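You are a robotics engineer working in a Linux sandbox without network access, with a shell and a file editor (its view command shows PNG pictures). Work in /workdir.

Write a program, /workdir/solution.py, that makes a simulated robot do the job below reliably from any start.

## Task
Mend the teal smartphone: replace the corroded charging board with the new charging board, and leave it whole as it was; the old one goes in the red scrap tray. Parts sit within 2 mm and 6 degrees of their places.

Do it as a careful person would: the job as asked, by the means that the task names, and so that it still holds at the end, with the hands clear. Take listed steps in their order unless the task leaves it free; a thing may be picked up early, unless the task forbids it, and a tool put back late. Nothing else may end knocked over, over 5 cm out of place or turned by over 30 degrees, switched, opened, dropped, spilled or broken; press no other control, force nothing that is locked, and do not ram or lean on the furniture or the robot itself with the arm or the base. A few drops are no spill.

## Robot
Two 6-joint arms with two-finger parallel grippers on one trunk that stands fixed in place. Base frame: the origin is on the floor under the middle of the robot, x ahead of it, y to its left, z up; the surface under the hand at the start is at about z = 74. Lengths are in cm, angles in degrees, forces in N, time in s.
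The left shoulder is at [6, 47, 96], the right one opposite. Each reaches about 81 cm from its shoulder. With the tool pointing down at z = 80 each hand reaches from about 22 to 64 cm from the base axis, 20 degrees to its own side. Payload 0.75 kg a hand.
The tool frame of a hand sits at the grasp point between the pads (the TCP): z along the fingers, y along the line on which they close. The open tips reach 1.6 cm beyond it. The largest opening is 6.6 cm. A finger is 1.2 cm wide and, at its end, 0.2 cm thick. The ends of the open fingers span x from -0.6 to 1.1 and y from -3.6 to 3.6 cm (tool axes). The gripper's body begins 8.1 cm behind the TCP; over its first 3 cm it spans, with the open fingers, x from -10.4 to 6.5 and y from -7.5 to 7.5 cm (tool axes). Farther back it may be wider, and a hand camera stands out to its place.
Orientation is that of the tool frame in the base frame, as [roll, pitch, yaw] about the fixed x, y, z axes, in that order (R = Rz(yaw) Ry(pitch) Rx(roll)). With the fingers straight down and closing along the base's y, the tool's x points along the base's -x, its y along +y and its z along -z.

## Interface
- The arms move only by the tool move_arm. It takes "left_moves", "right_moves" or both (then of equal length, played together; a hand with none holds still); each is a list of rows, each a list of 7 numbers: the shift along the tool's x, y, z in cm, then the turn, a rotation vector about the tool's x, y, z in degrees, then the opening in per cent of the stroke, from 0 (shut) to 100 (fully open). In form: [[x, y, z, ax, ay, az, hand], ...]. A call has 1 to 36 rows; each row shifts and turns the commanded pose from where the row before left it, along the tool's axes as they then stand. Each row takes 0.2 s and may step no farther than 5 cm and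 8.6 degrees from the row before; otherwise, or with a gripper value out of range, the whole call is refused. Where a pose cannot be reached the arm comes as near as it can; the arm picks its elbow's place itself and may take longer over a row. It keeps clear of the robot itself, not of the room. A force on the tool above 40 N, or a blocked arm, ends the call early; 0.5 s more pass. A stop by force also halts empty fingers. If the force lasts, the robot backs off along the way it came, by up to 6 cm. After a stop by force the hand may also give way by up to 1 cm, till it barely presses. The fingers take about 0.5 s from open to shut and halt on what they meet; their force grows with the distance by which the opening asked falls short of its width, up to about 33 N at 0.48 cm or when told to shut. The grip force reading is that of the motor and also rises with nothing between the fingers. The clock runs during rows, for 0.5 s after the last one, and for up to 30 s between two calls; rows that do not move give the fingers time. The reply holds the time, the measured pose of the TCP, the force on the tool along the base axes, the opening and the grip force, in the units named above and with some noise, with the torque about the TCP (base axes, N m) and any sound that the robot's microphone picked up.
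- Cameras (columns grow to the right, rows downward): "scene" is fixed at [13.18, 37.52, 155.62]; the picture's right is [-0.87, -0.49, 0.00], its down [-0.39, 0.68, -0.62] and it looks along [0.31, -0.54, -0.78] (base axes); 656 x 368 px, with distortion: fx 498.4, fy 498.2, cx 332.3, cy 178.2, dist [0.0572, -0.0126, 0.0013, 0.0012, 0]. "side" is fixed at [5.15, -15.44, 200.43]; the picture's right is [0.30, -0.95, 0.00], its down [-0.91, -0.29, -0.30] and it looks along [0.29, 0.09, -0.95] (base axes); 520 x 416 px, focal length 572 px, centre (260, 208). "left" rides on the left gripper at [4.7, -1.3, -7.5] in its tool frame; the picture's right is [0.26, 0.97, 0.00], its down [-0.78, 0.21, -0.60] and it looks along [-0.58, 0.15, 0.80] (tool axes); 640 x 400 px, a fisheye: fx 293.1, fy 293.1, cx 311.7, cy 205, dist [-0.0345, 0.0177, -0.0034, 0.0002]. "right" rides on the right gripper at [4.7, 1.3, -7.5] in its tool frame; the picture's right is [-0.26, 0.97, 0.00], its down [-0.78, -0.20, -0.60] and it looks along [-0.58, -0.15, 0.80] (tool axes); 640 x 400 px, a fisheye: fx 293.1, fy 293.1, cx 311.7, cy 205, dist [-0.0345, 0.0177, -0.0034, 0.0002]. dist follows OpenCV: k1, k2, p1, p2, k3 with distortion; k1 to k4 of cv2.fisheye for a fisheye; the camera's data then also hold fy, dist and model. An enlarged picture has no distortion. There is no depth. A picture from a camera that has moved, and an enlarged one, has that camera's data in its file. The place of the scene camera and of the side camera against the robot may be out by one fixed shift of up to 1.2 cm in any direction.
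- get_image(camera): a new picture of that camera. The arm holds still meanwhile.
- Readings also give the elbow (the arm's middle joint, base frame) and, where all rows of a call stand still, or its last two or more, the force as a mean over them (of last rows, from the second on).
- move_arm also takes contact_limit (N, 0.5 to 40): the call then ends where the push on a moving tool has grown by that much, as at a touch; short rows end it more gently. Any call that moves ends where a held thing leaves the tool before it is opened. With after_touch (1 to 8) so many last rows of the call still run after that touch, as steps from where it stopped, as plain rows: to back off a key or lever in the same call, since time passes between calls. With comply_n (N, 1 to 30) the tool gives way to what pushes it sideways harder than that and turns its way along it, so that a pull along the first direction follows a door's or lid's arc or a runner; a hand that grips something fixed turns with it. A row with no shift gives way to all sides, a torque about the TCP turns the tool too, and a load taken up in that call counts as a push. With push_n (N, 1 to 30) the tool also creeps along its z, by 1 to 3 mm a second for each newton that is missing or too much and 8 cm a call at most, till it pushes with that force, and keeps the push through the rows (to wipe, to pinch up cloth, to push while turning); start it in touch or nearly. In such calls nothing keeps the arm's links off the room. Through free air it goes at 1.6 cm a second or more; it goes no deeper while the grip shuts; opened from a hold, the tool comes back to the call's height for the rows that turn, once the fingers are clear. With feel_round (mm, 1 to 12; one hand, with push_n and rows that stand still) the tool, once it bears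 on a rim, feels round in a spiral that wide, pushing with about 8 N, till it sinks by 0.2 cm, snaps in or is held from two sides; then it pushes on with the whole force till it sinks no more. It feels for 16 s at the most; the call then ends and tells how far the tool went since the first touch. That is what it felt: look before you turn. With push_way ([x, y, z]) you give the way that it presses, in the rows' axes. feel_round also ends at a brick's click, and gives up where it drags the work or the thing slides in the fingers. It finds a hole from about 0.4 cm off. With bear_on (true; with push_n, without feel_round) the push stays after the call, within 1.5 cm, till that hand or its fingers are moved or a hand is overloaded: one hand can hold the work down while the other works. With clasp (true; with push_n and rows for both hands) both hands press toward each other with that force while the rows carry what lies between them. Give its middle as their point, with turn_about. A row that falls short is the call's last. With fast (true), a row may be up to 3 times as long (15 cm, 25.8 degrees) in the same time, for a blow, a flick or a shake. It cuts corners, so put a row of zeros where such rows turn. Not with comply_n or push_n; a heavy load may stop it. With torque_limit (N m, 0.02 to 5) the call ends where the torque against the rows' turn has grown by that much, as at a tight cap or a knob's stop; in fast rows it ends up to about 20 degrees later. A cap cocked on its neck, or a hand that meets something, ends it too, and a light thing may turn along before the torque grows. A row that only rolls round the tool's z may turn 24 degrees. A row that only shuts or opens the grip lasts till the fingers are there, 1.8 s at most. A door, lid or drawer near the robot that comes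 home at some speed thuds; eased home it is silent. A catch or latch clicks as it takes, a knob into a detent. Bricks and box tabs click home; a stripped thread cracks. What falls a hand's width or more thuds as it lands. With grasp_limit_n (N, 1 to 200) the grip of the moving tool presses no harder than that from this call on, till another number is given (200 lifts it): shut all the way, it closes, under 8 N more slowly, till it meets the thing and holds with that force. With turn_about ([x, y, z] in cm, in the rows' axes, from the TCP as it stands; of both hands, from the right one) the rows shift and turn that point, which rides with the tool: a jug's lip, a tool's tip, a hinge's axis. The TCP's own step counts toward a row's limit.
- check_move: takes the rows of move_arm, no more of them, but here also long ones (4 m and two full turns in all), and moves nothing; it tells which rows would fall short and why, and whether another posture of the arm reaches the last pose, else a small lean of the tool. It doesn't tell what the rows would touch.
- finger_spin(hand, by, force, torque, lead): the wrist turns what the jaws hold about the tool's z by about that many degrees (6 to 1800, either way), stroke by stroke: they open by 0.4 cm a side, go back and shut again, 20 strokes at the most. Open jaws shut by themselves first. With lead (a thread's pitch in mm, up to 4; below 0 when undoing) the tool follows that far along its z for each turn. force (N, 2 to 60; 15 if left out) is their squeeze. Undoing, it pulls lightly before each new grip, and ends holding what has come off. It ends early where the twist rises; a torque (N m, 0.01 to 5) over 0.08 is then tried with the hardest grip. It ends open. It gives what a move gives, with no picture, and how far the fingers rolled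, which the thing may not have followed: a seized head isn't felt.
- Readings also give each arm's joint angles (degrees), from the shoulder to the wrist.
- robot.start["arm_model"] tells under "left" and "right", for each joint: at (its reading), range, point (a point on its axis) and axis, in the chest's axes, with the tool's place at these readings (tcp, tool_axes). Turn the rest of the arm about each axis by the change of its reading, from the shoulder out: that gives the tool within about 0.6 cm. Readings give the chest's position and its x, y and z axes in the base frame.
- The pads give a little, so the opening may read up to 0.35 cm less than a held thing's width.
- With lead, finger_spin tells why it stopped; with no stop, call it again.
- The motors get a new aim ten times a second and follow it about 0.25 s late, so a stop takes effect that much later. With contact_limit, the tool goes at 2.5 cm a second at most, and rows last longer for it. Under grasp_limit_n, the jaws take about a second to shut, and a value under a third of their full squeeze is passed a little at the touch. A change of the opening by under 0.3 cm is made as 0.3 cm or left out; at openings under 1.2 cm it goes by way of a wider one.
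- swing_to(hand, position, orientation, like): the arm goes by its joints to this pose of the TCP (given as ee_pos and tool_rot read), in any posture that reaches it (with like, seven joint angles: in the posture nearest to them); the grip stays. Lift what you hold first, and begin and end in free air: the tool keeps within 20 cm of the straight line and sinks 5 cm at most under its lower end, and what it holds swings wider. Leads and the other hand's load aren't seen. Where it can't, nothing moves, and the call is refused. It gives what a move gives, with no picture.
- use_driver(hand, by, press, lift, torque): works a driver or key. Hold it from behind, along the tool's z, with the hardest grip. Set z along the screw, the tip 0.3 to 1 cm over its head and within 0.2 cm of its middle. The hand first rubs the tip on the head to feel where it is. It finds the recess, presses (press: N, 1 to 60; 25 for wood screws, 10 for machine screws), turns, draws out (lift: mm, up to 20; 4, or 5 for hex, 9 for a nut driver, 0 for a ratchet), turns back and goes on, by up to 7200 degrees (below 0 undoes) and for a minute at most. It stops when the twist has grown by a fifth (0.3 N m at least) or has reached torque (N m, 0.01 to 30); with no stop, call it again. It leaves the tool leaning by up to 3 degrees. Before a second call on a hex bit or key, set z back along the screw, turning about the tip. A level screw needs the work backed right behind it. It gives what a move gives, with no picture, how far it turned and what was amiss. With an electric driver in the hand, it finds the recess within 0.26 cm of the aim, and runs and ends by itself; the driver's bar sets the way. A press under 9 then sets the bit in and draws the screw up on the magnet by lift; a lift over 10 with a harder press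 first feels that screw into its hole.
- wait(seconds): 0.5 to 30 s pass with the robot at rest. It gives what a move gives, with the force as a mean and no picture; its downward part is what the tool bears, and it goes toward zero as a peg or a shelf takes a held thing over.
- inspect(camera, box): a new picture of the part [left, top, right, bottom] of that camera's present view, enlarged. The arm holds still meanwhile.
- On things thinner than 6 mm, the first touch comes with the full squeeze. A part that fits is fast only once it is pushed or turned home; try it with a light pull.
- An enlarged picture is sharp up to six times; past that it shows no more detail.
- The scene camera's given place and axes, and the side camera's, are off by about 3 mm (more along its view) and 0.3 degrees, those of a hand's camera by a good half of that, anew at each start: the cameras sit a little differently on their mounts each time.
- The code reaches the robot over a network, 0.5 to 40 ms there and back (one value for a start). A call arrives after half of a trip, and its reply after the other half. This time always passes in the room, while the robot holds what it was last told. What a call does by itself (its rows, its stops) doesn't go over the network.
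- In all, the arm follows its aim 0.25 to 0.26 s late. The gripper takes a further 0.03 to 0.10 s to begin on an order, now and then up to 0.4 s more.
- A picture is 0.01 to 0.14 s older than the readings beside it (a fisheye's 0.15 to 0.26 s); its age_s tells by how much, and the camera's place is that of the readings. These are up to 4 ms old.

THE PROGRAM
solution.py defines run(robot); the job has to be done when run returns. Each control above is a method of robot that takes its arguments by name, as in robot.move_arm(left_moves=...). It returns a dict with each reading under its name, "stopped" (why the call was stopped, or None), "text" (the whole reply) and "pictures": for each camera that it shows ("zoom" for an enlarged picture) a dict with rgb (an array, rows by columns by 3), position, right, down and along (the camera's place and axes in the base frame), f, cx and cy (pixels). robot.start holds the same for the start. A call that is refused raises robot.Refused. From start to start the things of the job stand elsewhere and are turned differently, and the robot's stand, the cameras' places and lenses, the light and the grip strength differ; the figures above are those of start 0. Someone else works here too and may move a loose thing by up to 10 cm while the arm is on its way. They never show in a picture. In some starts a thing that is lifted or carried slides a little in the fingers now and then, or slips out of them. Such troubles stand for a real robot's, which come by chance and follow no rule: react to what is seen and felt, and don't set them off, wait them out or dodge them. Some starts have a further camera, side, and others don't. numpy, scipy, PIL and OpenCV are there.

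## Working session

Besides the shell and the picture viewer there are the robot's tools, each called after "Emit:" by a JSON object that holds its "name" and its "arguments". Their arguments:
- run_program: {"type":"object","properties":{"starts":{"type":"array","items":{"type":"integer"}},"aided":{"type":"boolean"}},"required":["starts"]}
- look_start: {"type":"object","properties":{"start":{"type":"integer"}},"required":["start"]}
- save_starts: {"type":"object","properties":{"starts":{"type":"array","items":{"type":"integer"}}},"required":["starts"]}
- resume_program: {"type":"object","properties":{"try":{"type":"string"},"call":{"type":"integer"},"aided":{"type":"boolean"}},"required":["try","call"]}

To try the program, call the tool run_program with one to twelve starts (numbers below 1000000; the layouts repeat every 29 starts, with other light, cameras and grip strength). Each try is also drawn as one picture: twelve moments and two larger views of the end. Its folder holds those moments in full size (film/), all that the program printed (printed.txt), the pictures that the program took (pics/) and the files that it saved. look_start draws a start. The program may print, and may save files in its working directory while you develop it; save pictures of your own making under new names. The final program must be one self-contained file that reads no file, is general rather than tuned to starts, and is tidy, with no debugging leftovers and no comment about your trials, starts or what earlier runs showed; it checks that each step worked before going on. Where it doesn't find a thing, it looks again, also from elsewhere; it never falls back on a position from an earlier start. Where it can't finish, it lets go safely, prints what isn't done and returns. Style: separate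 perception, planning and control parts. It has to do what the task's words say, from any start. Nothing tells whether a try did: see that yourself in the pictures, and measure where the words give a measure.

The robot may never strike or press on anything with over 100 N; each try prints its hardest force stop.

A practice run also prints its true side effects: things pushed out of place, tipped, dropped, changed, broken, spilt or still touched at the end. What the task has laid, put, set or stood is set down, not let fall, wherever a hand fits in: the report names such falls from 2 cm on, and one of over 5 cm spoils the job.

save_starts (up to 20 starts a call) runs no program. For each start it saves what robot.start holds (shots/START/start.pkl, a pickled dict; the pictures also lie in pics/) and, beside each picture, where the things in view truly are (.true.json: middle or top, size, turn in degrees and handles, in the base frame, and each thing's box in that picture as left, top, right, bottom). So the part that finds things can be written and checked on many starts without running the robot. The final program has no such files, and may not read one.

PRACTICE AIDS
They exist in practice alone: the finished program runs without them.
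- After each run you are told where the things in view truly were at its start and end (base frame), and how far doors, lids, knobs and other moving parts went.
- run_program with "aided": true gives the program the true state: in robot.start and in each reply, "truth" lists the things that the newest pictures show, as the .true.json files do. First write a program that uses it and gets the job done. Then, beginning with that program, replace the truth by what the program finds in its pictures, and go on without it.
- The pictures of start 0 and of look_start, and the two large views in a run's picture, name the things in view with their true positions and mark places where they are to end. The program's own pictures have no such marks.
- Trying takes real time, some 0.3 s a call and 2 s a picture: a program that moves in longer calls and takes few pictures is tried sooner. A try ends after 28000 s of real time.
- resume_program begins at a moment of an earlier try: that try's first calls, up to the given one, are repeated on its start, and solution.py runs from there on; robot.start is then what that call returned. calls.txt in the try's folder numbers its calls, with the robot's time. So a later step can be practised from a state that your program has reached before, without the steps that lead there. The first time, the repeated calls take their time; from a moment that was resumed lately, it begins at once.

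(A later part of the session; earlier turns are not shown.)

```bash
cd /workdir; cat src/c_models.py src/d_vision.py
```

```text
BENCH, PEDESTAL = -1.4, -0.6
BENCH_GREY = np.array([140.0, 138.0, 135.0])
ORANGE, TEAL, STEEL, BLACK = (175, 82, 28), (35, 100, 100), (150, 150, 150), (25, 25, 25)
DARK, SLATE, BLUE, AMBER, COPPER = (40, 40, 43), (52, 52, 54), (20, 50, 115), (130, 90, 10), (135, 75, 22)
PAD_GREY, STOP_GREY, WHITE, FINGER_GREY = (88, 84, 78), (95, 95, 97), (180, 175, 170), (35, 33, 32)
GOLD, PAD_BLUE, GROOVE, RED = (130, 90, 25), (116, 133, 150), (48, 60, 75), (125, 22, 22)

HOLDER = Body(
    [box(-8.2, 8.2, -4.39, 4.39, -1.4, 0, ORANGE, radius=0.58)]
    + [disc(x, y, 0.29, 0, 0.1, (120, 118, 115)) for x in (-7.42, 7.42) for y in (-3.61, 3.61)]
    + [box(x - 0.6, x + 0.6, y - 0.2, y + 0.2, 0, 0.44, STOP_GREY, side=(45, 45, 45))
       for x in (-4.6, 4.6) for y in (-3.24, 3.24)]
    + [box(x - 0.4, x + 0.4, -1.8, 1.8, 0, 0.44, STOP_GREY, side=(45, 45, 45)) for x in (-6.85, 6.85)])
COVER = Body([box(-6.3, 6.3, -2.9, 2.9, 0.46, 1.38, TEAL, radius=0.78, side=(40, 70, 70), gloss=1.0),
              disc(4.97, 1.55, 0.7, 1.38, 1.42, BLACK), box(4.67, 5.29, 0.09, 0.5, 1.38, 1.39, WHITE)])
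FRAME = Body([box(-6.2, 6.2, -2.8, 2.8, 0, 0.3, (30, 30, 32), radius=0.68, sharp=False)]
             + wall(12.6, 5.8, 0.78, 0.15, 0, 0.5, DARK, side=BLACK)
             + [box(2.25, 5.92, -2.6, 2.6, 0.3, 0.47, BLUE, radius=0.4), box(4.1, 5.61, -2.2, 0.2, 0.47, 0.7, STEEL),
                box(2.4, 3.3, 1.1, 2.3, 0.47, 0.65, BLACK), box(4.3, 5.6, 0.91, 2.19, 0.47, 1.13, BLACK),
                disc(4.97, 1.55, 0.47, 1.13, 1.14, STEEL), disc(4.97, 1.55, 0.36, 1.13, 1.145, BLACK),
                box(-3.7, 1.9, -0.15, 2.2, 0.3, 0.4, PAD_GREY), box(-3.7, 1.9, -2.2, -1.45, 0.3, 0.4, PAD_GREY)])
COIL = Body([box(-2.8, 1.2, -2.5, 2.5, 0.6, 1.15, SLATE), disc(-0.8, 0, 1.845, 1.15, 1.16, COPPER),
             disc(-0.8, 0, 0.8, 1.15, 1.165, SLATE)])
BATTERY = Body([box(-3.7, 1.9, -2.2, 2.2, 0.4, 0.9, WHITE), box(1.45, 1.86, -2.16, 2.16, 0.9, 0.91, BLACK)]
               + [box(x0, x1, -1.5, 1.5, 0.9, 0.901, share * np.array(WHITE), sharp=False)
                  for x0, x1, share in ((-3.17, -2.6, 0.6), (-2.2, -1.4, 0.85), (-1.05, 0.1, 0.8), (0.57, 1.03, 0.55))])
GUARD = Body([box(-5.85, -4.15, -1.55, 0.45, 0.8, 1.2, (120, 120, 120), side=(110, 110, 110))]
             + [disc(-5, y, 0.12, 1.2, 1.205, BLACK) for y in (-1.25, 0.15)], faint=True)
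SPEAKER = Body([box(-5.7, -4.3, 0.8, 2.3, 0.45, 1.14, BLACK),
                box(-5.45, -4.55, 1.05, 2.05, 1.14, 1.15, (120, 120, 120))])
CABLE = Body([box(-4.0, 2.1, -1.4, -0.2, 0.3, 0.38, AMBER)]
             + [solid for x in (-4.55, 2.65) for solid in (box(x - 0.35, x + 0.35, -1.5, -0.1, 0.5, 0.8, AMBER),
                                                           box(x - 0.24, x + 0.24, -1.4, -0.2, 0.78, 0.81, STOP_GREY))]
             + [box(x - 0.15, x + 0.15, -1.4, -0.2, 0.45, 0.55, AMBER, sharp=False) for x in (-4.05, 2.15)])
PAD = Body([box(-7.2, -2.8, -3.8, 3.8, -0.8, -0.6, PAD_BLUE, radius=0.4),
            box(-6.0, -4.0, -1.75, 1.75, -0.6, 0.3, PAD_BLUE)])
MAT = Body([box(-8.4, 8.4, -6.2, 6.2, -1.4, -1.2, PAD_BLUE, radius=0.5),
            box(-7.85, 7.85, -5.6, 5.6, -1.2, -0.35, GROOVE, side=GROOVE, sharp=False)]
           + [box(x - 0.17, x + 0.17, -5.6, 5.6, -0.35, -0.3, PAD_BLUE) for x in np.arange(-11, 12) * 0.7])
TRAY = Body([box(-6.0, 6.0, -4.25, 4.25, -1.4, -1.0, RED, radius=0.7, sharp=False)]
            + wall(12.5, 9.0, 0.9, 0.3, -1.4, 0.8, RED, side=RED))


def board(colour, shell):
    socket = [(-5.865, -5.725, 0.775, 2.325), (-4.275, -4.135, 0.775, 2.325),
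              (-5.725, -4.275, 0.635, 0.775), (-5.725, -4.275, 2.325, 2.465)]
    return Body([box(-5.9, -4.1, -2.5, 2.5, 0.3, 0.45, colour), box(-5.79, -4.52, -2.39, -1.66, 0.45, 0.78, BLACK),
                 box(-5.9, -5.18, -0.44, 0.44, 0.45, 0.74, shell, radius=0.1),
                 box(-4.8, -4.3, -1.4, -0.2, 0.44, 0.46, GOLD)]
                + [box(*piece, 0.45, 0.55, BLACK) for piece in socket])


def finger(sign):
    """One finger in the tool frame, with the gripping edge of its tip at y = 0."""
    blade = np.array([(0.89, 0, 1.6), (0.89, 0.18, 1.6), (-0.1, 0, 1.57), (-0.1, 0.18, 1.57),
                      (1.88, 0.53, -3.4), (1.88, 2.41, -3.4), (-1.88, 0.5, -3.4), (-1.88, 2.41, -3.4)]) * [1, sign, 1]
    edges = [(blade[a], blade[b]) for a, b in ((0, 1), (0, 2), (1, 5), (2, 6), (0, 4))]
    profile = [(1.9 + 1.1 * np.cos(a), -5.3 + 1.1 * np.sin(a)) for a in np.radians(range(0, 360, 30))]
    profile += [(1.9, -3.4), (-1.9, -3.4), (-2.6, -5.5), (-2.6, -8.0), (2.6, -8.0)]
    knuckle = np.array([(x, sign * y, z) for x, z in profile for y in (0.55, 3.0)])
    return Body([Solid(blade, FINGER_GREY, edges, FINGER_GREY), Solid(knuckle, FINGER_GREY, (), FINGER_GREY)], 0.04)


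PHONE_IN_HOLDER = Body(HOLDER.solids + FRAME.solids[:21] + COVER.solids)
OLD_BOARD, NEW_BOARD = board((50, 58, 30), (110, 85, 65)), board(BLUE, STEEL)
FINGERS = {sign: finger(sign) for sign in (-1, 1)}


# ----------------------------------------------------------------------------- perception

class View:
    """A picture with its lens.  Points are given in the camera's own frame."""

    def __init__(self, picture):
        self.rgb = picture["rgb"]
        self.height, self.width = self.rgb.shape[:2]
        self.focal = np.array([picture["f"], picture.get("fy", picture["f"])], float)
        self.centre = np.array([picture["cx"], picture["cy"]], float) - 0.5
        self.model, self.dist = picture.get("model"), picture.get("dist")
        axes = np.c_[picture["right"], picture["down"], picture["along"]]
        self.pose = pose(picture["position"], Rotation.from_matrix(axes).as_matrix())
        self.smooth = cv2.GaussianBlur(self.rgb.astype(np.float32), (0, 0), 0.8)

    def bend(self, flat):
        k, r2 = self.dist, (flat ** 2).sum(-1, keepdims=True)
        x, y = flat[..., :1], flat[..., 1:]
        skew = np.concatenate([2 * k[2] * x * y + k[3] * (r2 + 2 * x * x),
                               k[2] * (r2 + 2 * y * y) + 2 * k[3] * x * y], -1)
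        return flat * (1 + r2 * (k[0] + r2 * (k[1] + r2 * k[4]))) + skew

    def stretch(self, angle):
        k, a2 = self.dist, angle ** 2
        return 1 + a2 * (k[0] + a2 * (k[1] + a2 * (k[2] + a2 * k[3])))

    def project(self, points):
        if self.model == "fisheye":
            radius = np.linalg.norm(points[..., :2], axis=-1, keepdims=True) + 1e-12
            angle = np.arctan2(radius, points[..., 2:])
            flat = points[..., :2] / radius * angle * self.stretch(angle)
        else:
            flat = points[..., :2] / np.maximum(points[..., 2:], 1e-3)
            if self.model:
                flat = self.bend(np.clip(flat, -1.5, 1.5))
        return flat * self.focal + self.centre

    def rays(self, pixels):
        flat = (pixels - self.centre) / self.focal
        if self.model == "fisheye":
            angle = radius = np.linalg.norm(flat, axis=-1, keepdims=True) + 1e-12
            for _ in range(5):
                angle = radius / self.stretch(angle)
            return np.concatenate([flat / radius * np.sin(angle), np.cos(angle)], -1)
        ideal = flat
        for _ in range(5 if self.model else 0):
            ideal = ideal + flat - self.bend(ideal)
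        rays = np.concatenate([ideal, np.ones_like(ideal[..., :1])], -1)
        return rays / np.linalg.norm(rays, axis=-1, keepdims=True)

    def holds(self, pixels, margin=3):
        inside = (pixels > margin).all(-1) & (pixels < [self.width - 1 - margin, self.height - 1 - margin]).all(-1)
        if self.model == "fisheye":
            inside &= np.linalg.norm((pixels - self.centre) / self.focal, axis=-1) < 1.0
        return inside

    def sample(self, pixels):
        grid = pixels.astype(np.float32).reshape(len(pixels), -1, 2)
        values = cv2.remap(self.smooth, grid[..., 0], grid[..., 1], cv2.INTER_LINEAR, borderMode=cv2.BORDER_REPLICATE)
        return values.reshape(*pixels.shape[:-1], 3)


def enlarge(robot, camera, lens, points, least):
    """A new, enlarged picture of a square that holds these points, given in the camera's frame, as far as it can."""
    pixels = np.clip(lens.project(points), 0, [lens.width, lens.height])
    half = np.clip(np.ptp(pixels, axis=0).max() / 2 + 8, least / 2, lens.height / 2)
    middle = np.clip((pixels.min(0) + pixels.max(0)) / 2, half, [lens.width - half, lens.height - half])
    square = [int(v) for v in np.r_[middle - half, middle + half]]
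    return View(robot.inspect(camera=camera, box=square)["pictures"]["zoom"])


def cast(scene, rays, ground=BENCH_GREY):
    """Depth, colour and index of the body that each camera ray meets first in a list of (body, pose)."""
    depth, which = np.full(len(rays), np.inf), np.full(len(rays), -1)
    colour = np.tile(np.array(ground, float), (len(rays), 1))
    for index, (body, place) in enumerate(scene):
        back = inverse(place)
        d, c = body.cast(back[:3, 3], rays @ back[:3, :3].T)
        nearer = d < depth
        depth[nearer], colour[nearer], which[nearer] = d[nearer], c[nearer], index
    return depth, colour, which


def tone(colour):
    return np.log(colour + 18.0)


def unshaded(tones, share):
    """Tones with only a share of their brightness left, so that shadows and glare count for less than colour."""
    return tones - (1 - share) * tones.mean(-1, keepdims=True)


class Edges:
    """The visible edge points of some bodies in one view, with the edge strength across each of them."""

    STRIDE = 0.5

    def __init__(self, view, scene, targets, frame, reach, limit=900, vague=()):
        self.view = view
        points = np.concatenate([apply(scene[i][1], scene[i][0].points) for i in targets])
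        tangents = np.concatenate([scene[i][0].tangents @ scene[i][1][:3, :3].T for i in targets])
        pixels = view.project(points)
        keep = np.flatnonzero(view.holds(pixels, 5) & (points[:, 2] > 1))
        keep = keep[np.random.default_rng(0).permutation(len(keep))[:10 * limit]]
        keep = keep[in_sight(np.eye(4), scene, points[keep])][:2 * limit]
        points, tangents, pixels = points[keep], tangents[keep], pixels[keep]
        self.index = keep  # DEV
        along = view.project(points + 0.01 * tangents) - pixels
        normals = along[:, ::-1] * [1, -1] / (np.linalg.norm(along, axis=1, keepdims=True) + 1e-12)
        probes = pixels[None] + np.array([-1.3, 1.3, -5.0, 5.0])[:, None, None] * normals[None]
        _, colour, which = cast(scene, view.rays(probes.reshape(-1, 2)))
        colour, which = colour.reshape(4, -1, 3), which.reshape(4, -1)
        distance = np.linalg.norm(points, axis=1)
        contrast = tone(colour[1]) - tone(colour[0])
        keep = np.flatnonzero(~np.isin(which, vague).any(0) & (np.linalg.norm(contrast, axis=1) > 0.55))[:limit]
        self.points = apply(inverse(frame), points[keep])
        self.index = self.index[keep]  # DEV
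        self.pixels, self.normals = pixels[keep], normals[keep]
        self.scale = view.focal[0] / np.median(distance[keep]) if len(keep) else 1.0
        self.count = len(keep)
        self.span = int(np.ceil((reach * self.scale + 2) / self.STRIDE))
        if self.count:
            self.measure(contrast[keep])

    def measure(self, contrast):
        steps = np.arange(-self.span - 3, self.span + 4) * self.STRIDE
        sideways = self.normals[:, None, ::-1] * [1, -1]
        line = self.pixels[:, None] + steps[None, :, None] * self.normals[:, None]
        values = sum(self.view.sample(line + k * sideways) for k in (-1.5, 0, 1.5)) / 3
        size = np.linalg.norm(contrast, axis=1)[:, None]
        way = (contrast / size)[:, None]
        change = tone(values[:, 6:]) - tone(values[:, :-6])
        match = (change * way).sum(2)
        stray = np.linalg.norm(change - match[..., None] * way, axis=2)
        self.strength = np.tanh(np.maximum(match - 0.6 * stray, 0) / (0.45 * np.minimum(size, 1.6)))
        self.slope = ((values[:, 5:-1] - values[:, 1:-5]) * np.sign(way)).sum(2)

    def shifts(self, frame):
        """How far each point has moved across its edge, in pixels, with the bodies at this pose."""
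        return ((self.view.project(apply(frame, self.points)) - self.pixels) * self.normals).sum(1)

    def jacobian(self, frame):
        base = self.shifts(frame)
        return base, np.stack([(self.shifts(frame @ nudge(d * 1e-3)) - base) * 1e3 for d in np.eye(6)], 1)

    def nearest(self, shifts, window):
        """For each point the best edge near its present shift: its place in pixels, and its strength."""
        rows = np.arange(self.count)
        steps = np.arange(-self.span, self.span + 1) * self.STRIDE
        weighted = self.strength * np.exp(-0.5 * ((steps - shifts[:, None]) / window) ** 2)
        index = np.clip(weighted.argmax(1), 1, 2 * self.span - 1)
        strength = self.strength[rows, index]
        for _ in range(3):
            around = np.stack([self.slope[rows, index + k] for k in (0, -1, 1)])
            index = np.clip(index + np.array([0, -1, 1])[around.argmax(0)], 1, 2 * self.span - 1)
        a, b, c = (self.slope[rows, index + k] for k in (-1, 0, 1))
        fine = np.clip(0.5 * (a - c) / np.minimum(a - 2 * b + c, -1e-6), -0.6, 0.6)
        return steps[index] + fine * self.STRIDE, strength


class Fit:
    """The motion that brings some bodies to where a view shows them, and the share of their edges found there."""

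    def __init__(self, motion, support=0.0, count=0):
        self.motion, self.support, self.count = motion, support, count


def sweep(edges, frame, reach, twist, depth):
    """The best shift and turn in the frame's own plane, and shift along the line of sight, out of a grid."""
    cell = max(reach / 10, 1.0 / edges.scale)
    line = np.arange(-int(reach / cell), int(reach / cell) + 1) * cell
    grid = np.stack(np.meshgrid(line, line), -1).reshape(-1, 2)
    radius, distance = np.linalg.norm(edges.points[:, :2], axis=1).max(), np.linalg.norm(frame[:3, 3])
    turns = int(min(8, np.radians(twist) * radius / cell + 0.5))
    layers = int(min(2, depth / distance * radius / cell + 0.5))
    rows = np.arange(min(edges.count, 300))
    strength = maximum_filter1d(edges.strength[rows], max(1, int(cell * edges.scale / edges.STRIDE)), axis=1)
    moved = grid @ edges.jacobian(frame)[1][rows, :2].T
    best, best_score = frame, -1.0
    for layer in np.arange(-layers, layers + 1) / max(layers, 1):
        for share in np.arange(-turns, turns + 1) / max(turns, 1):
            lifted = pose(frame[:3, 3] * layer * depth / distance) @ frame
            shifts = edges.shifts(lifted @ pose(yaw=share * twist))[rows] + moved
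            index = np.clip((shifts / edges.STRIDE + edges.span + 0.5).astype(int), 0, 2 * edges.span)
            score = strength[rows, index].sum(1)
            score *= 1 - 0.08 * (grid ** 2).sum(1) / reach ** 2 - 0.04 * share ** 2 - 0.03 * layer ** 2
            if score.max() > best_score:
                best, best_score = lifted @ pose([*grid[score.argmax()], 0], yaw=share * twist), score.max()
    return best


def polish(edges, frame, prior, spread, windows):
    """Robust least squares on the edge distances, with the pose held to its prior by the given spread."""
    stiffness = np.diag(1.0 / np.asarray(spread, float) ** 2)
    for window in windows:
        shifts, jacobian = edges.jacobian(frame)
        places, strength = edges.nearest(shifts, window)
        misses = places - shifts
        weights = strength * np.exp(-0.5 * (misses / window) ** 2) * (strength > 0.2) / (4.0 * window) ** 2
        normal = stiffness + jacobian.T @ (jacobian * weights[:, None])
        pull = jacobian.T @ (weights * misses) - stiffness @ step_of(inverse(prior) @ frame)
        frame = frame @ nudge(np.linalg.solve(normal, pull))
    return frame, float(np.mean((np.abs(misses) < max(1.5, 0.025 * edges.scale)) & (strength > 0.3)))


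def fit(view, movers, others, vague, pivot, spread, reach=0.3, twist=0.0):
    """Match some bodies to a view.  All bodies come as (body, pose), in the frame in which the view has its pose.

    The others and the vague ones hide what lies behind them, and no edge next to a vague one is used.
    The spread (three shifts, three turns) says how far the movers may be off, along and about the pivot's axes.
    """
    camera = inverse(view.pose)
    prior = frame = camera @ pivot
    still = [(body, camera @ place) for body, place in [*others, *vague]]
    unsure = len(movers) + len(others) + np.arange(len(vague))
    depth, stages = min(spread[2], reach), []
    while reach > 0.22:
        stages.append((reach, twist, depth))
        reach, twist, depth = reach / 4, twist / 4, depth / 2
    for reach, twist, depth in [*stages, (0.12, 0, 0), (0.04, 0, 0)]:
        scene = [(body, frame @ inverse(pivot) @ place) for body, place in movers] + still
        edges = Edges(view, scene, range(len(movers)), frame, 1.6 * reach + 0.05 * twist, vague=unsure)
        if edges.count < 8:
            return Fit(np.eye(4))
        if reach > 0.22:
            frame = sweep(edges, frame, reach, twist, depth)
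        widest = max(1.5, (0.15 if reach > 0.22 else 0.3) * reach * edges.scale)
        frame, support = polish(edges, frame, prior, spread, np.geomspace(widest, max(1.0, widest / 3), 5))
    return Fit(rigid(view.pose @ frame @ inverse(pivot)), support, edges.count)


def from_above(view, height, middle, radius, cell):
    """The tones of a square on a level plane, as a view shows them, and where it shows them."""
    line = np.arange(-int(radius / cell), int(radius / cell) + 1) * cell
    grid = np.stack([*np.meshgrid(middle[0] + line, middle[1] + line), np.full((len(line),) * 2, height)], -1)
    points = apply(inverse(view.pose), grid)
    pixels = view.project(points)
    seen = view.holds(pixels) & (points[..., 2] > 0.4 * np.linalg.norm(points, axis=-1))
    return tone(view.sample(pixels)), seen


def likely_places(view, body, lift, middle, radius, count=4, yaws=None, ground=BENCH_GREY, share=1.0):
    """Level poses, the likeliest first, at which a body raised by lift looks like a patch of the view.

    The patch takes in a rim in the ground's colour; with no ground given, only the marks on the body count.
    """
    size = body.high[:2] - body.low[:2]
    cell = max(0.1, np.sqrt(size.prod()) / 28)
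    rim, ground = (-1, BENCH_GREY) if ground is None else (3, ground)
    x, y = (np.arange(-n, n + 1) * cell for n in (size / 2 / cell + rim).astype(int))
    rays = np.stack([*np.meshgrid(x, y), np.full((len(y), len(x)), -500.0)], -1).reshape(-1, 3)
    rays /= np.linalg.norm(rays, axis=1, keepdims=True)
    colours = cast([(body, pose(-body.middle - [0, 0, 500]))], rays, ground)[1].reshape(len(y), len(x), 3)
    pattern = cv2.GaussianBlur(tone(colours).astype(np.float32), (0, 0), 0.8)
    pattern = unshaded(pattern - pattern.mean((0, 1)), share)
    height = 0.75 * body.high[2] + 0.25 * body.low[2] + lift
    tones, seen = from_above(view, height, middle, 1.42 * radius + size.max() / 2, cell)
    if not seen.any():
        return []
    tones[~seen] = np.median(tones[seen], 0)
    tones = cv2.GaussianBlur(unshaded(tones, share), (0, 0), 0.6)
    centre, found = (len(tones) - 1) / 2, []
    step = 10 if size.max() < 6 else 6
    for yaw in np.arange(0, 360, step) if yaws is None else yaws:
        turned = cv2.warpAffine(tones, cv2.getRotationMatrix2D((centre, centre), float(yaw), 1), tones.shape[:2],
                                borderMode=cv2.BORDER_REPLICATE)
        spread = (cv2.blur(turned ** 2, (len(x), len(y))) - cv2.blur(turned, (len(x), len(y))) ** 2).sum(2)
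        match = sum(cv2.filter2D(turned[..., k], -1, pattern[..., k]) for k in range(3)) / (len(x) * len(y))
        score = 2 * match / (spread + pattern.var((0, 1)).sum())
        for row, column in np.argwhere((score == cv2.dilate(score, np.ones((9, 9)))) & (score > 0.2)):
            offset = turn([0, 0, yaw])[:2, :2] @ (np.array([column, row]) - centre) * cell
            if np.abs(offset).max() < radius:
                found.append((score[row, column], middle[:2] + offset, yaw))
    places = []
    for _, spot, yaw in sorted(found, key=lambda entry: -entry[0]):
        if len(places) < count and all(np.linalg.norm(spot - other) > 0.4 * size.min() or abs(wrap(yaw - turned)) > 50
                                       for other, turned in places):
            places.append((spot, yaw))
    return [pose([*spot, lift], yaw=yaw) @ pose([*-body.middle[:2], 0]) for spot, yaw in places]


def likeness(view, body, place, others=(), vague=(), margin=None):
    """How well the colours on and round a body agree with a view, beyond what the other bodies explain; 1 at most.

    For a body that is as grey as the bench, the marks on it may count alone.
    """
    if margin is None:
        margins = [max(0.3, 0.2 * (body.high - body.low)[:2].min())] + [-0.12] * body.faint
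        return max(likeness(view, body, place, others, vague, margin) for margin in margins)
    x, y = (np.linspace(body.low[k] - margin, body.high[k] + margin, 70) for k in (0, 1))
    camera = inverse(view.pose)
    grid = np.stack([*np.meshgrid(x, y), np.full((70, 70), body.high[2])], -1).reshape(-1, 3)
    pixels = view.project(apply(camera @ place, grid))
    scene, rays = [(b, camera @ p) for b, p in [(body, place), *others, *vague]], view.rays(pixels)
    _, colours, which = cast(scene, rays)
    seen = view.holds(pixels) & (which <= len(others))
    if (seen & (which == 0)).sum() < 400:
        return 0.0
    shown, drawn, bare = tone(view.sample(pixels))[seen], tone(colours[seen]), tone(cast(scene[1:], rays[seen])[1])

    def agreement(tones, share):
        a, b = unshaded(tones - tones.mean(0), share), unshaded(shown - shown.mean(0), share)
        return max(float(2 * (a * b).sum() / ((a ** 2).sum() + (b ** 2).sum())), 0.0)

    return max((agreement(drawn, share) - agreement(bare, share)) / (1 - 0.7 * agreement(bare, share))
               for share in (0.5, 0.15))


def half_turned(body, place):
    return place @ pose(body.middle, yaw=180) @ pose(-body.middle)


def bare_bench(view, middle, radius, cell):
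    """Which cells of a square about the holder this view shows as empty bench top."""
    tones, seen = from_above(view, BENCH, middle, radius, cell)
    tones = cv2.GaussianBlur(tones, (0, 0), 1.0)
    steep = np.sqrt(sum((np.gradient(tones, cell, axis=k) ** 2).sum(2) for k in (0, 1)))
    colourless = np.ptp(tones - np.median(tones[seen], 0), axis=2) < 0.25 if seen.any() else seen
    count, labels = cv2.connectedComponents((seen & colourless & (steep < 0.12)).astype(np.uint8), connectivity=4)
    line = (np.arange(len(tones)) - len(tones) // 2) * cell
    outside = np.maximum(np.abs(line + middle[0])[None] - HOLDER.high[0],
                         np.abs(line + middle[1])[:, None] - HOLDER.high[1])
    ring = (outside > 0) & (outside < 6) & (labels > 0)
    free = np.zeros(seen.shape, bool)
    if ring.sum() * cell ** 2 > 10:
        brightness = tones[ring].sum(1)
        usual = np.median(tones[ring][brightness >= np.median(brightness)], 0)
        for label in np.flatnonzero(np.bincount(labels.ravel())[1:] * cell ** 2 > 15) + 1:
            difference = np.median(tones[labels == label], 0) - usual
            if np.ptp(difference) < 0.08 and abs(difference.mean()) < 0.3:
                free |= labels == label
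    return free


def marks_on_bench(view, scene, middle, radius, cell=0.1):
    """The points of a square of the bench top that a view shows past the scene, and which of them look unlike it."""
    tones, seen = from_above(view, BENCH, middle, radius, cell)
    line = (np.arange(len(tones)) - len(tones) // 2) * cell
    points = np.stack([*np.meshgrid(middle[0] + line, middle[1] + line), np.full(seen.shape, BENCH)], -1)
    seen &= cv2.erode(in_sight(view.pose, scene, points.reshape(-1, 3)).reshape(seen.shape).astype(np.uint8),
                      np.ones((13, 13))) > 0
    if seen.sum() < 100:
        return np.zeros((0, 3)), np.zeros(0, bool)
    difference = tones[seen] - np.percentile(tones[seen], 60, axis=0)
    steep = np.hypot(*np.gradient(cv2.GaussianBlur(tones.mean(2), (0, 0), 1.0), cell))[seen]
    return points[seen], (np.ptp(difference, axis=1) > 0.2) | (steep > 1.7)


def in_sight(camera, scene, points):
    """Which points no body of the scene hides from a camera at this pose."""
    rays = points - camera[:3, 3]
    distance = np.linalg.norm(rays, axis=1)
    depth = cast([(body, pose(-camera[:3, 3]) @ place) for body, place in scene], rays / distance[:, None])[0]
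    return depth > distance - 0.01


def meeting_point(sights):
    """The point nearest to some lines of sight, each given by a camera's position and a point seen from there."""
    ways = [(point - origin) / np.linalg.norm(point - origin) for origin, point in sights]
    across = [np.eye(3) - np.outer(way, way) for way in ways]
    return np.linalg.solve(sum(across), sum(matrix @ point for matrix, (_, point) in zip(across, sights)))


def find_holder(pictures):
    """The holder's pose in the base frame, and the fixed cameras' views in the holder's frame."""
    body, found = PHONE_IN_HOLDER, []
    for name, picture in pictures.items():
        view, fixed, best = View(picture), name not in ("left", "right"), (0.0, None)
        slack = 0.5 if fixed else 3.0
        for place in likely_places(view, body, 75.4, np.array([42.0, 0.0]), 30, count=2):
            result = fit(view, [(body, place)], [], [], place, [1.5, 1.5, 0.6 * slack, slack, slack, 5], 2.0, 5)
            for option in (result.motion @ place, half_turned(body, result.motion @ place)):
                score = likeness(view, body, option) * result.support
                if score > best[0]:
                    best = score, option
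        if best[0] > 0.15:
            found.append((best[0] + 0.5 * fixed, best[1], view if fixed else None))
    if not found:
        raise Trouble("the phone in its holder is not to be seen")
    holder = max(found, key=lambda entry: entry[0])[1]
    views = []
    for _, place, view in found:
        if view and np.linalg.norm((place - holder)[:3, 3]) < 3:
            view.pose = inverse(pose(place[:3, 3], yaw=yaw_of(holder))) @ view.pose
            views.append(view)
    return pose(holder[:3, 3], yaw=yaw_of(holder)), views
```

```bash
cd /workdir; cat src/a_base.py src/b_solid.py src/g_arm.py
```

```text
"""Mend the teal smartphone: swap its corroded charging board for the new one.

The file has four parts: shapes (what things look like), perception (where they are),
control (moving the soft arms) and planning (the steps of the repair and their checks).
Lengths are in cm and angles in degrees.  Poses are 4 x 4 matrices.
"""
import itertools

import cv2
import numpy as np
from scipy.ndimage import maximum_filter1d
from scipy.spatial import ConvexHull, Delaunay
from scipy.spatial.transform import Rotation


class Trouble(Exception):
    """A step could not be done."""


def turn(vector):
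    return Rotation.from_rotvec(vector, degrees=True).as_matrix()


def turn_of(matrix):
    return Rotation.from_matrix(matrix).as_rotvec(degrees=True)


def pose(position=(0, 0, 0), rotation=None, yaw=0.0):
    result = np.eye(4)
    result[:3, :3] = turn([0, 0, yaw]) if rotation is None else rotation
    result[:3, 3] = position
    return result


def inverse(p):
    return pose(-p[:3, :3].T @ p[:3, 3], p[:3, :3].T)


def apply(p, points):
    return np.asarray(points, float) @ p[:3, :3].T + p[:3, 3]


def nudge(step):
    """The pose for a small step: three shifts, then a rotation vector."""
    return pose(step[:3], turn(step[3:]))


def rigid(p):
    """The same pose, rid of the rounding errors that would grow from one correction to the next."""
    return nudge(step_of(p))


def step_of(p):
    return np.r_[p[:3, 3], turn_of(p[:3, :3])]


def yaw_of(p):
    return float(np.degrees(np.arctan2(p[1, 0], p[0, 0])))


def tilt_of(p):
    return float(np.degrees(np.arccos(np.clip(p[2, 2], -1, 1))))


def best_of(entries):
    """Of some (score, thing) pairs the one with the highest score."""
    return max(entries, key=lambda entry: entry[0], default=(0.0, None))


def wrap(angle, period=360.0):
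    return (angle + period / 2) % period - period / 2


# ----------------------------------------------------------------------------- shapes

class Solid:
    """A convex solid with the edges by which it can be found.  Glossy sides turn grey when seen at a slant."""

    def __init__(self, corners, colour, edges=(), side=None, gloss=0.0):
        planes = ConvexHull(corners).equations
        self.planes = planes[np.unique(planes.round(5), axis=0, return_index=True)[1]]
        self.corners = np.asarray(corners, float)
        self.colour = np.array(colour, float)
        self.side = 0.7 * self.colour if side is None else np.array(side, float)
        self.edges, self.gloss = list(edges), gloss


def prism(outline, z0, z1, colour, sharp=True, **options):
    low = np.c_[outline, np.full(len(outline), z0)]
    top = np.c_[outline, np.full(len(outline), z1)]
    rings = [top, low] if z1 - z0 > 0.08 else [top]
    edges = [(ring[i - 1], ring[i]) for ring in rings for i in range(len(ring))]
    return Solid(np.r_[low, top], colour, edges if sharp else (), **options)


def rounded(x0, x1, y0, y1, radius):
    corners = np.array([(x1, y1), (x0, y1), (x0, y0), (x1, y0)], float)
    if not radius:
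        return corners
    signs = np.array([(1, 1), (-1, 1), (-1, -1), (1, -1)])
    return np.array([c - radius * s + radius * np.array([np.cos(a), np.sin(a)])
                     for k, (c, s) in enumerate(zip(corners, signs))
                     for a in np.radians(90 * k + np.arange(0, 91, 22.5))])


def box(x0, x1, y0, y1, z0, z1, colour, radius=0.0, **options):
    return prism(rounded(x0, x1, y0, y1, radius), z0, z1, colour, **options)


def wall(length, width, radius, thickness, z0, z1, colour, **options):
    """A closed wall with rounded corners about the origin, as a list of solids."""
    outer, inner = (rounded(d - length / 2, length / 2 - d, d - width / 2, width / 2 - d, radius - d)
                    for d in (0, thickness))
    pieces = [prism(np.array([outer[i - 1], outer[i], inner[i], inner[i - 1]]), z0, z1, colour, **options)
              for i in range(len(outer))]
    for piece in pieces:
        piece.edges = piece.edges[1::2]
    return pieces


def disc(x, y, radius, z0, z1, colour, **options):
    angles = np.radians(np.arange(0, 360, 18))
    return prism(np.c_[x + radius * np.cos(angles), y + radius * np.sin(angles)], z0, z1, colour, **options)


class Body:
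    """A rigid thing made of solids."""

    def __init__(self, solids, spacing=0.1, faint=False):
        self.solids, self.faint = solids, faint
        self.corners = np.concatenate([s.corners for s in solids])
        self.low, self.high = self.corners.min(0), self.corners.max(0)
        self.middle = (self.low + self.high) / 2
        self.middles = np.array([(s.corners.min(0) + s.corners.max(0)) / 2 for s in solids])
        self.radii = np.array([np.linalg.norm(s.corners - m, axis=1).max() for s, m in zip(solids, self.middles)])
        points, tangents = [np.zeros((0, 3))], [np.zeros((0, 3))]
        for solid in solids:
            for a, b in solid.edges:
                length = np.linalg.norm(b - a)
                count = max(1, int(length / spacing))
                points.append(a + np.outer((np.arange(count) + 0.5) / count, b - a))
                tangents.append(np.tile((b - a) / length, (count, 1)))
        self.points, self.tangents = np.concatenate(points), np.concatenate(tangents)

    def cast(self, origin, rays):
        """How far each unit ray goes till it meets the body, and the colour there."""
        depth, colour = np.full(len(rays), np.inf), np.zeros((len(rays), 3))
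        offsets = self.middles - origin
        near = (offsets ** 2).sum(1)[:, None] - (offsets @ rays.T) ** 2 < self.radii[:, None] ** 2
        for solid, candidates in zip(self.solids, near):
            index = np.flatnonzero(candidates)
            if not len(index):
                continue
            rate = rays[index] @ solid.planes[:, :3].T
            reach = -(solid.planes[:, :3] @ origin + solid.planes[:, 3]) / np.where(rate == 0, 1e-12, rate)
            entries = np.where(rate < 0, reach, -np.inf)
            enter, leave = entries.max(1), np.where(rate >= 0, reach, np.inf).min(1)
            hit = (enter < leave) & (enter > 0) & (enter < depth[index])
            face = entries[hit].argmax(1)
            side = solid.side + solid.gloss * (1 + rate[hit, face, None]) ** 2 * (125 - solid.side)
            depth[index[hit]] = enter[hit]
            colour[index[hit]] = np.where(solid.planes[face, 2:3] > 0.5, solid.colour, side)
        return depth, colour


class Arm:
    """One soft arm.  Its joints stick within a band about their aim, so each aim is led by that band."""

    BAND, WIDENING = np.array([0.17, 1.19, 0.3, 0.08, 0.24, 0.12]), np.array([0, 0.012, -0.011, 0, 0, 0])
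    SAG, SAGGING = np.array([0, -0.6, 0, 0, 0, 0]), np.array([0, -0.025, 0, 0, 0, 0])
    TOLERANCE = np.array([0.03, 0.03, 0.08, 0.8, 0.8, 0.5])
    RELUCTANCE = np.array([3.0, 2.0, 1.5, 0.4, 0.5, 0.3])

    def __init__(self, robot, side):
        self.robot, self.side, self.chain = robot, side, Chain(robot.start, side)
        self.opening, self.offset, self.snaps = 100.0, np.zeros(6), 0
        self.note(robot.start)
        self.aim = self.tool.copy()

    def note(self, reply):
        """Take over the readings of a reply."""
        side = self.side
        rotation = Rotation.from_euler("xyz", reply[side + "_tool_rot"], degrees=True).as_matrix()
        self.tool = pose(reply[side + "_ee_pos"], rotation)
        self.joints = self.chain.solve(self.tool, np.array(reply[side + "_joint angles"])[Chain.LIVE])
        self.gap, self.force = reply[side + "_finger_gap"], np.array(reply[side + "_force"])
        self.stopped = reply.get("stopped")
        heard = " ".join(line for line in reply.get("text", "").split("\n") if line.startswith("heard"))
        self.snaps += heard.count("snap") + heard.count("click") - heard.count("pop")

    def send(self, aims, rest=0, **options):
        """Run through these joint aims, one row for each."""
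        rows = []
        for joints in aims:
            target = self.chain.forward(joints)[0]
            step = step_of(inverse(self.aim) @ target)
            for left in range(int(max(np.linalg.norm(step[:3]) / 4.5, np.linalg.norm(step[3:]) / 8) + 1), 0, -1):
                step = (step_of(inverse(self.aim) @ target) / left).round(2)
                self.aim = self.aim @ nudge(step)
                rows.append([*map(float, step), self.opening])
        rows += [[0.0] * 6 + [self.opening]] * rest
        for first in range(0, len(rows), 36):
            reply = self.robot.move_arm(**{self.side + "_moves": rows[first:first + 36]}, **options)
            self.note(reply)
            if self.stopped:
                self.aim = self.tool.copy()
                return
            if "out of reach" in reply["text"]:
                self.stopped = "stopped short of a pose out of its reach"
                self.aim = self.chain.forward(self.joints + self.lead(self.joints, np.sign(aims[-1] - self.joints)))[0]
                return

    def lead(self, joints, way):
        """How far the aims must lie beyond the joints to move them a given way; that grows with the arm's reach."""
        reach = np.linalg.norm((apply(self.chain.forward(joints)[0], self.chain.wrist) - self.chain.shoulder)[:2])
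        return self.offset + self.SAG + self.SAGGING * (reach - 44) + (self.BAND + self.WIDENING * (reach - 44)) * way

    def follow(self, path, rest=0, learn=0.5, **options):
        """Move through a list of joint positions."""
        ways = np.tanh(np.diff([self.joints, *path], axis=0) / 0.06)
        self.send([joints + self.lead(joints, way) for joints, way in zip(path, ways)], rest, **options)
        if not self.stopped:
            self.offset = np.clip(self.offset + learn * np.clip(path[-1] - self.joints, -0.8, 0.8), -1.5, 1.5)

    def line(self, goal, pace):
        """Joint positions along the straight way to a tool pose."""
        joints, end = self.joints, self.chain.posture(goal)
        count = int(max(np.linalg.norm(miss(goal, self.tool)[:3]) / pace, np.abs(end - joints)[3:].max() / 7.5) + 1)
        path = []
        for share in np.arange(1, count + 1) / count:
            between = self.chain.forward(self.joints + share * (end - self.joints))[0]
            between[:3, 3] = self.tool[:3, 3] + share * (goal[:3, 3] - self.tool[:3, 3])
            joints = self.chain.solve(between, joints)
            path.append(joints)
        return path

    def stand_aside(self):
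        """Go to a pose high on the arm's own side, out of the way of the other arm and of the cameras."""
        self.opening = 100.0
        self.follow(self.line(pose(self.chain.shoulder * [1, 0.8, 1] + [30, 0, 0], attitude()), 4.0), rest=2)

    def near(self, goal, point):
        """Joints close to the present ones that put a point of the tool where it is at the goal pose."""
        joints = self.joints.copy()
        for _ in range(3):
            tool, jacobian = self.chain.forward(joints)
            jacobian[:3] += np.radians(np.cross(jacobian[3:].T, tool[:3, :3] @ point)).T
            error = miss(goal @ pose(point), tool @ pose(point))
            joints += np.linalg.lstsq(np.r_[jacobian / self.TOLERANCE[:, None], np.diag(self.RELUCTANCE)],
                                      np.r_[error / self.TOLERANCE, self.RELUCTANCE * (self.joints - joints)],
                                      rcond=None)[0]
        return joints
```

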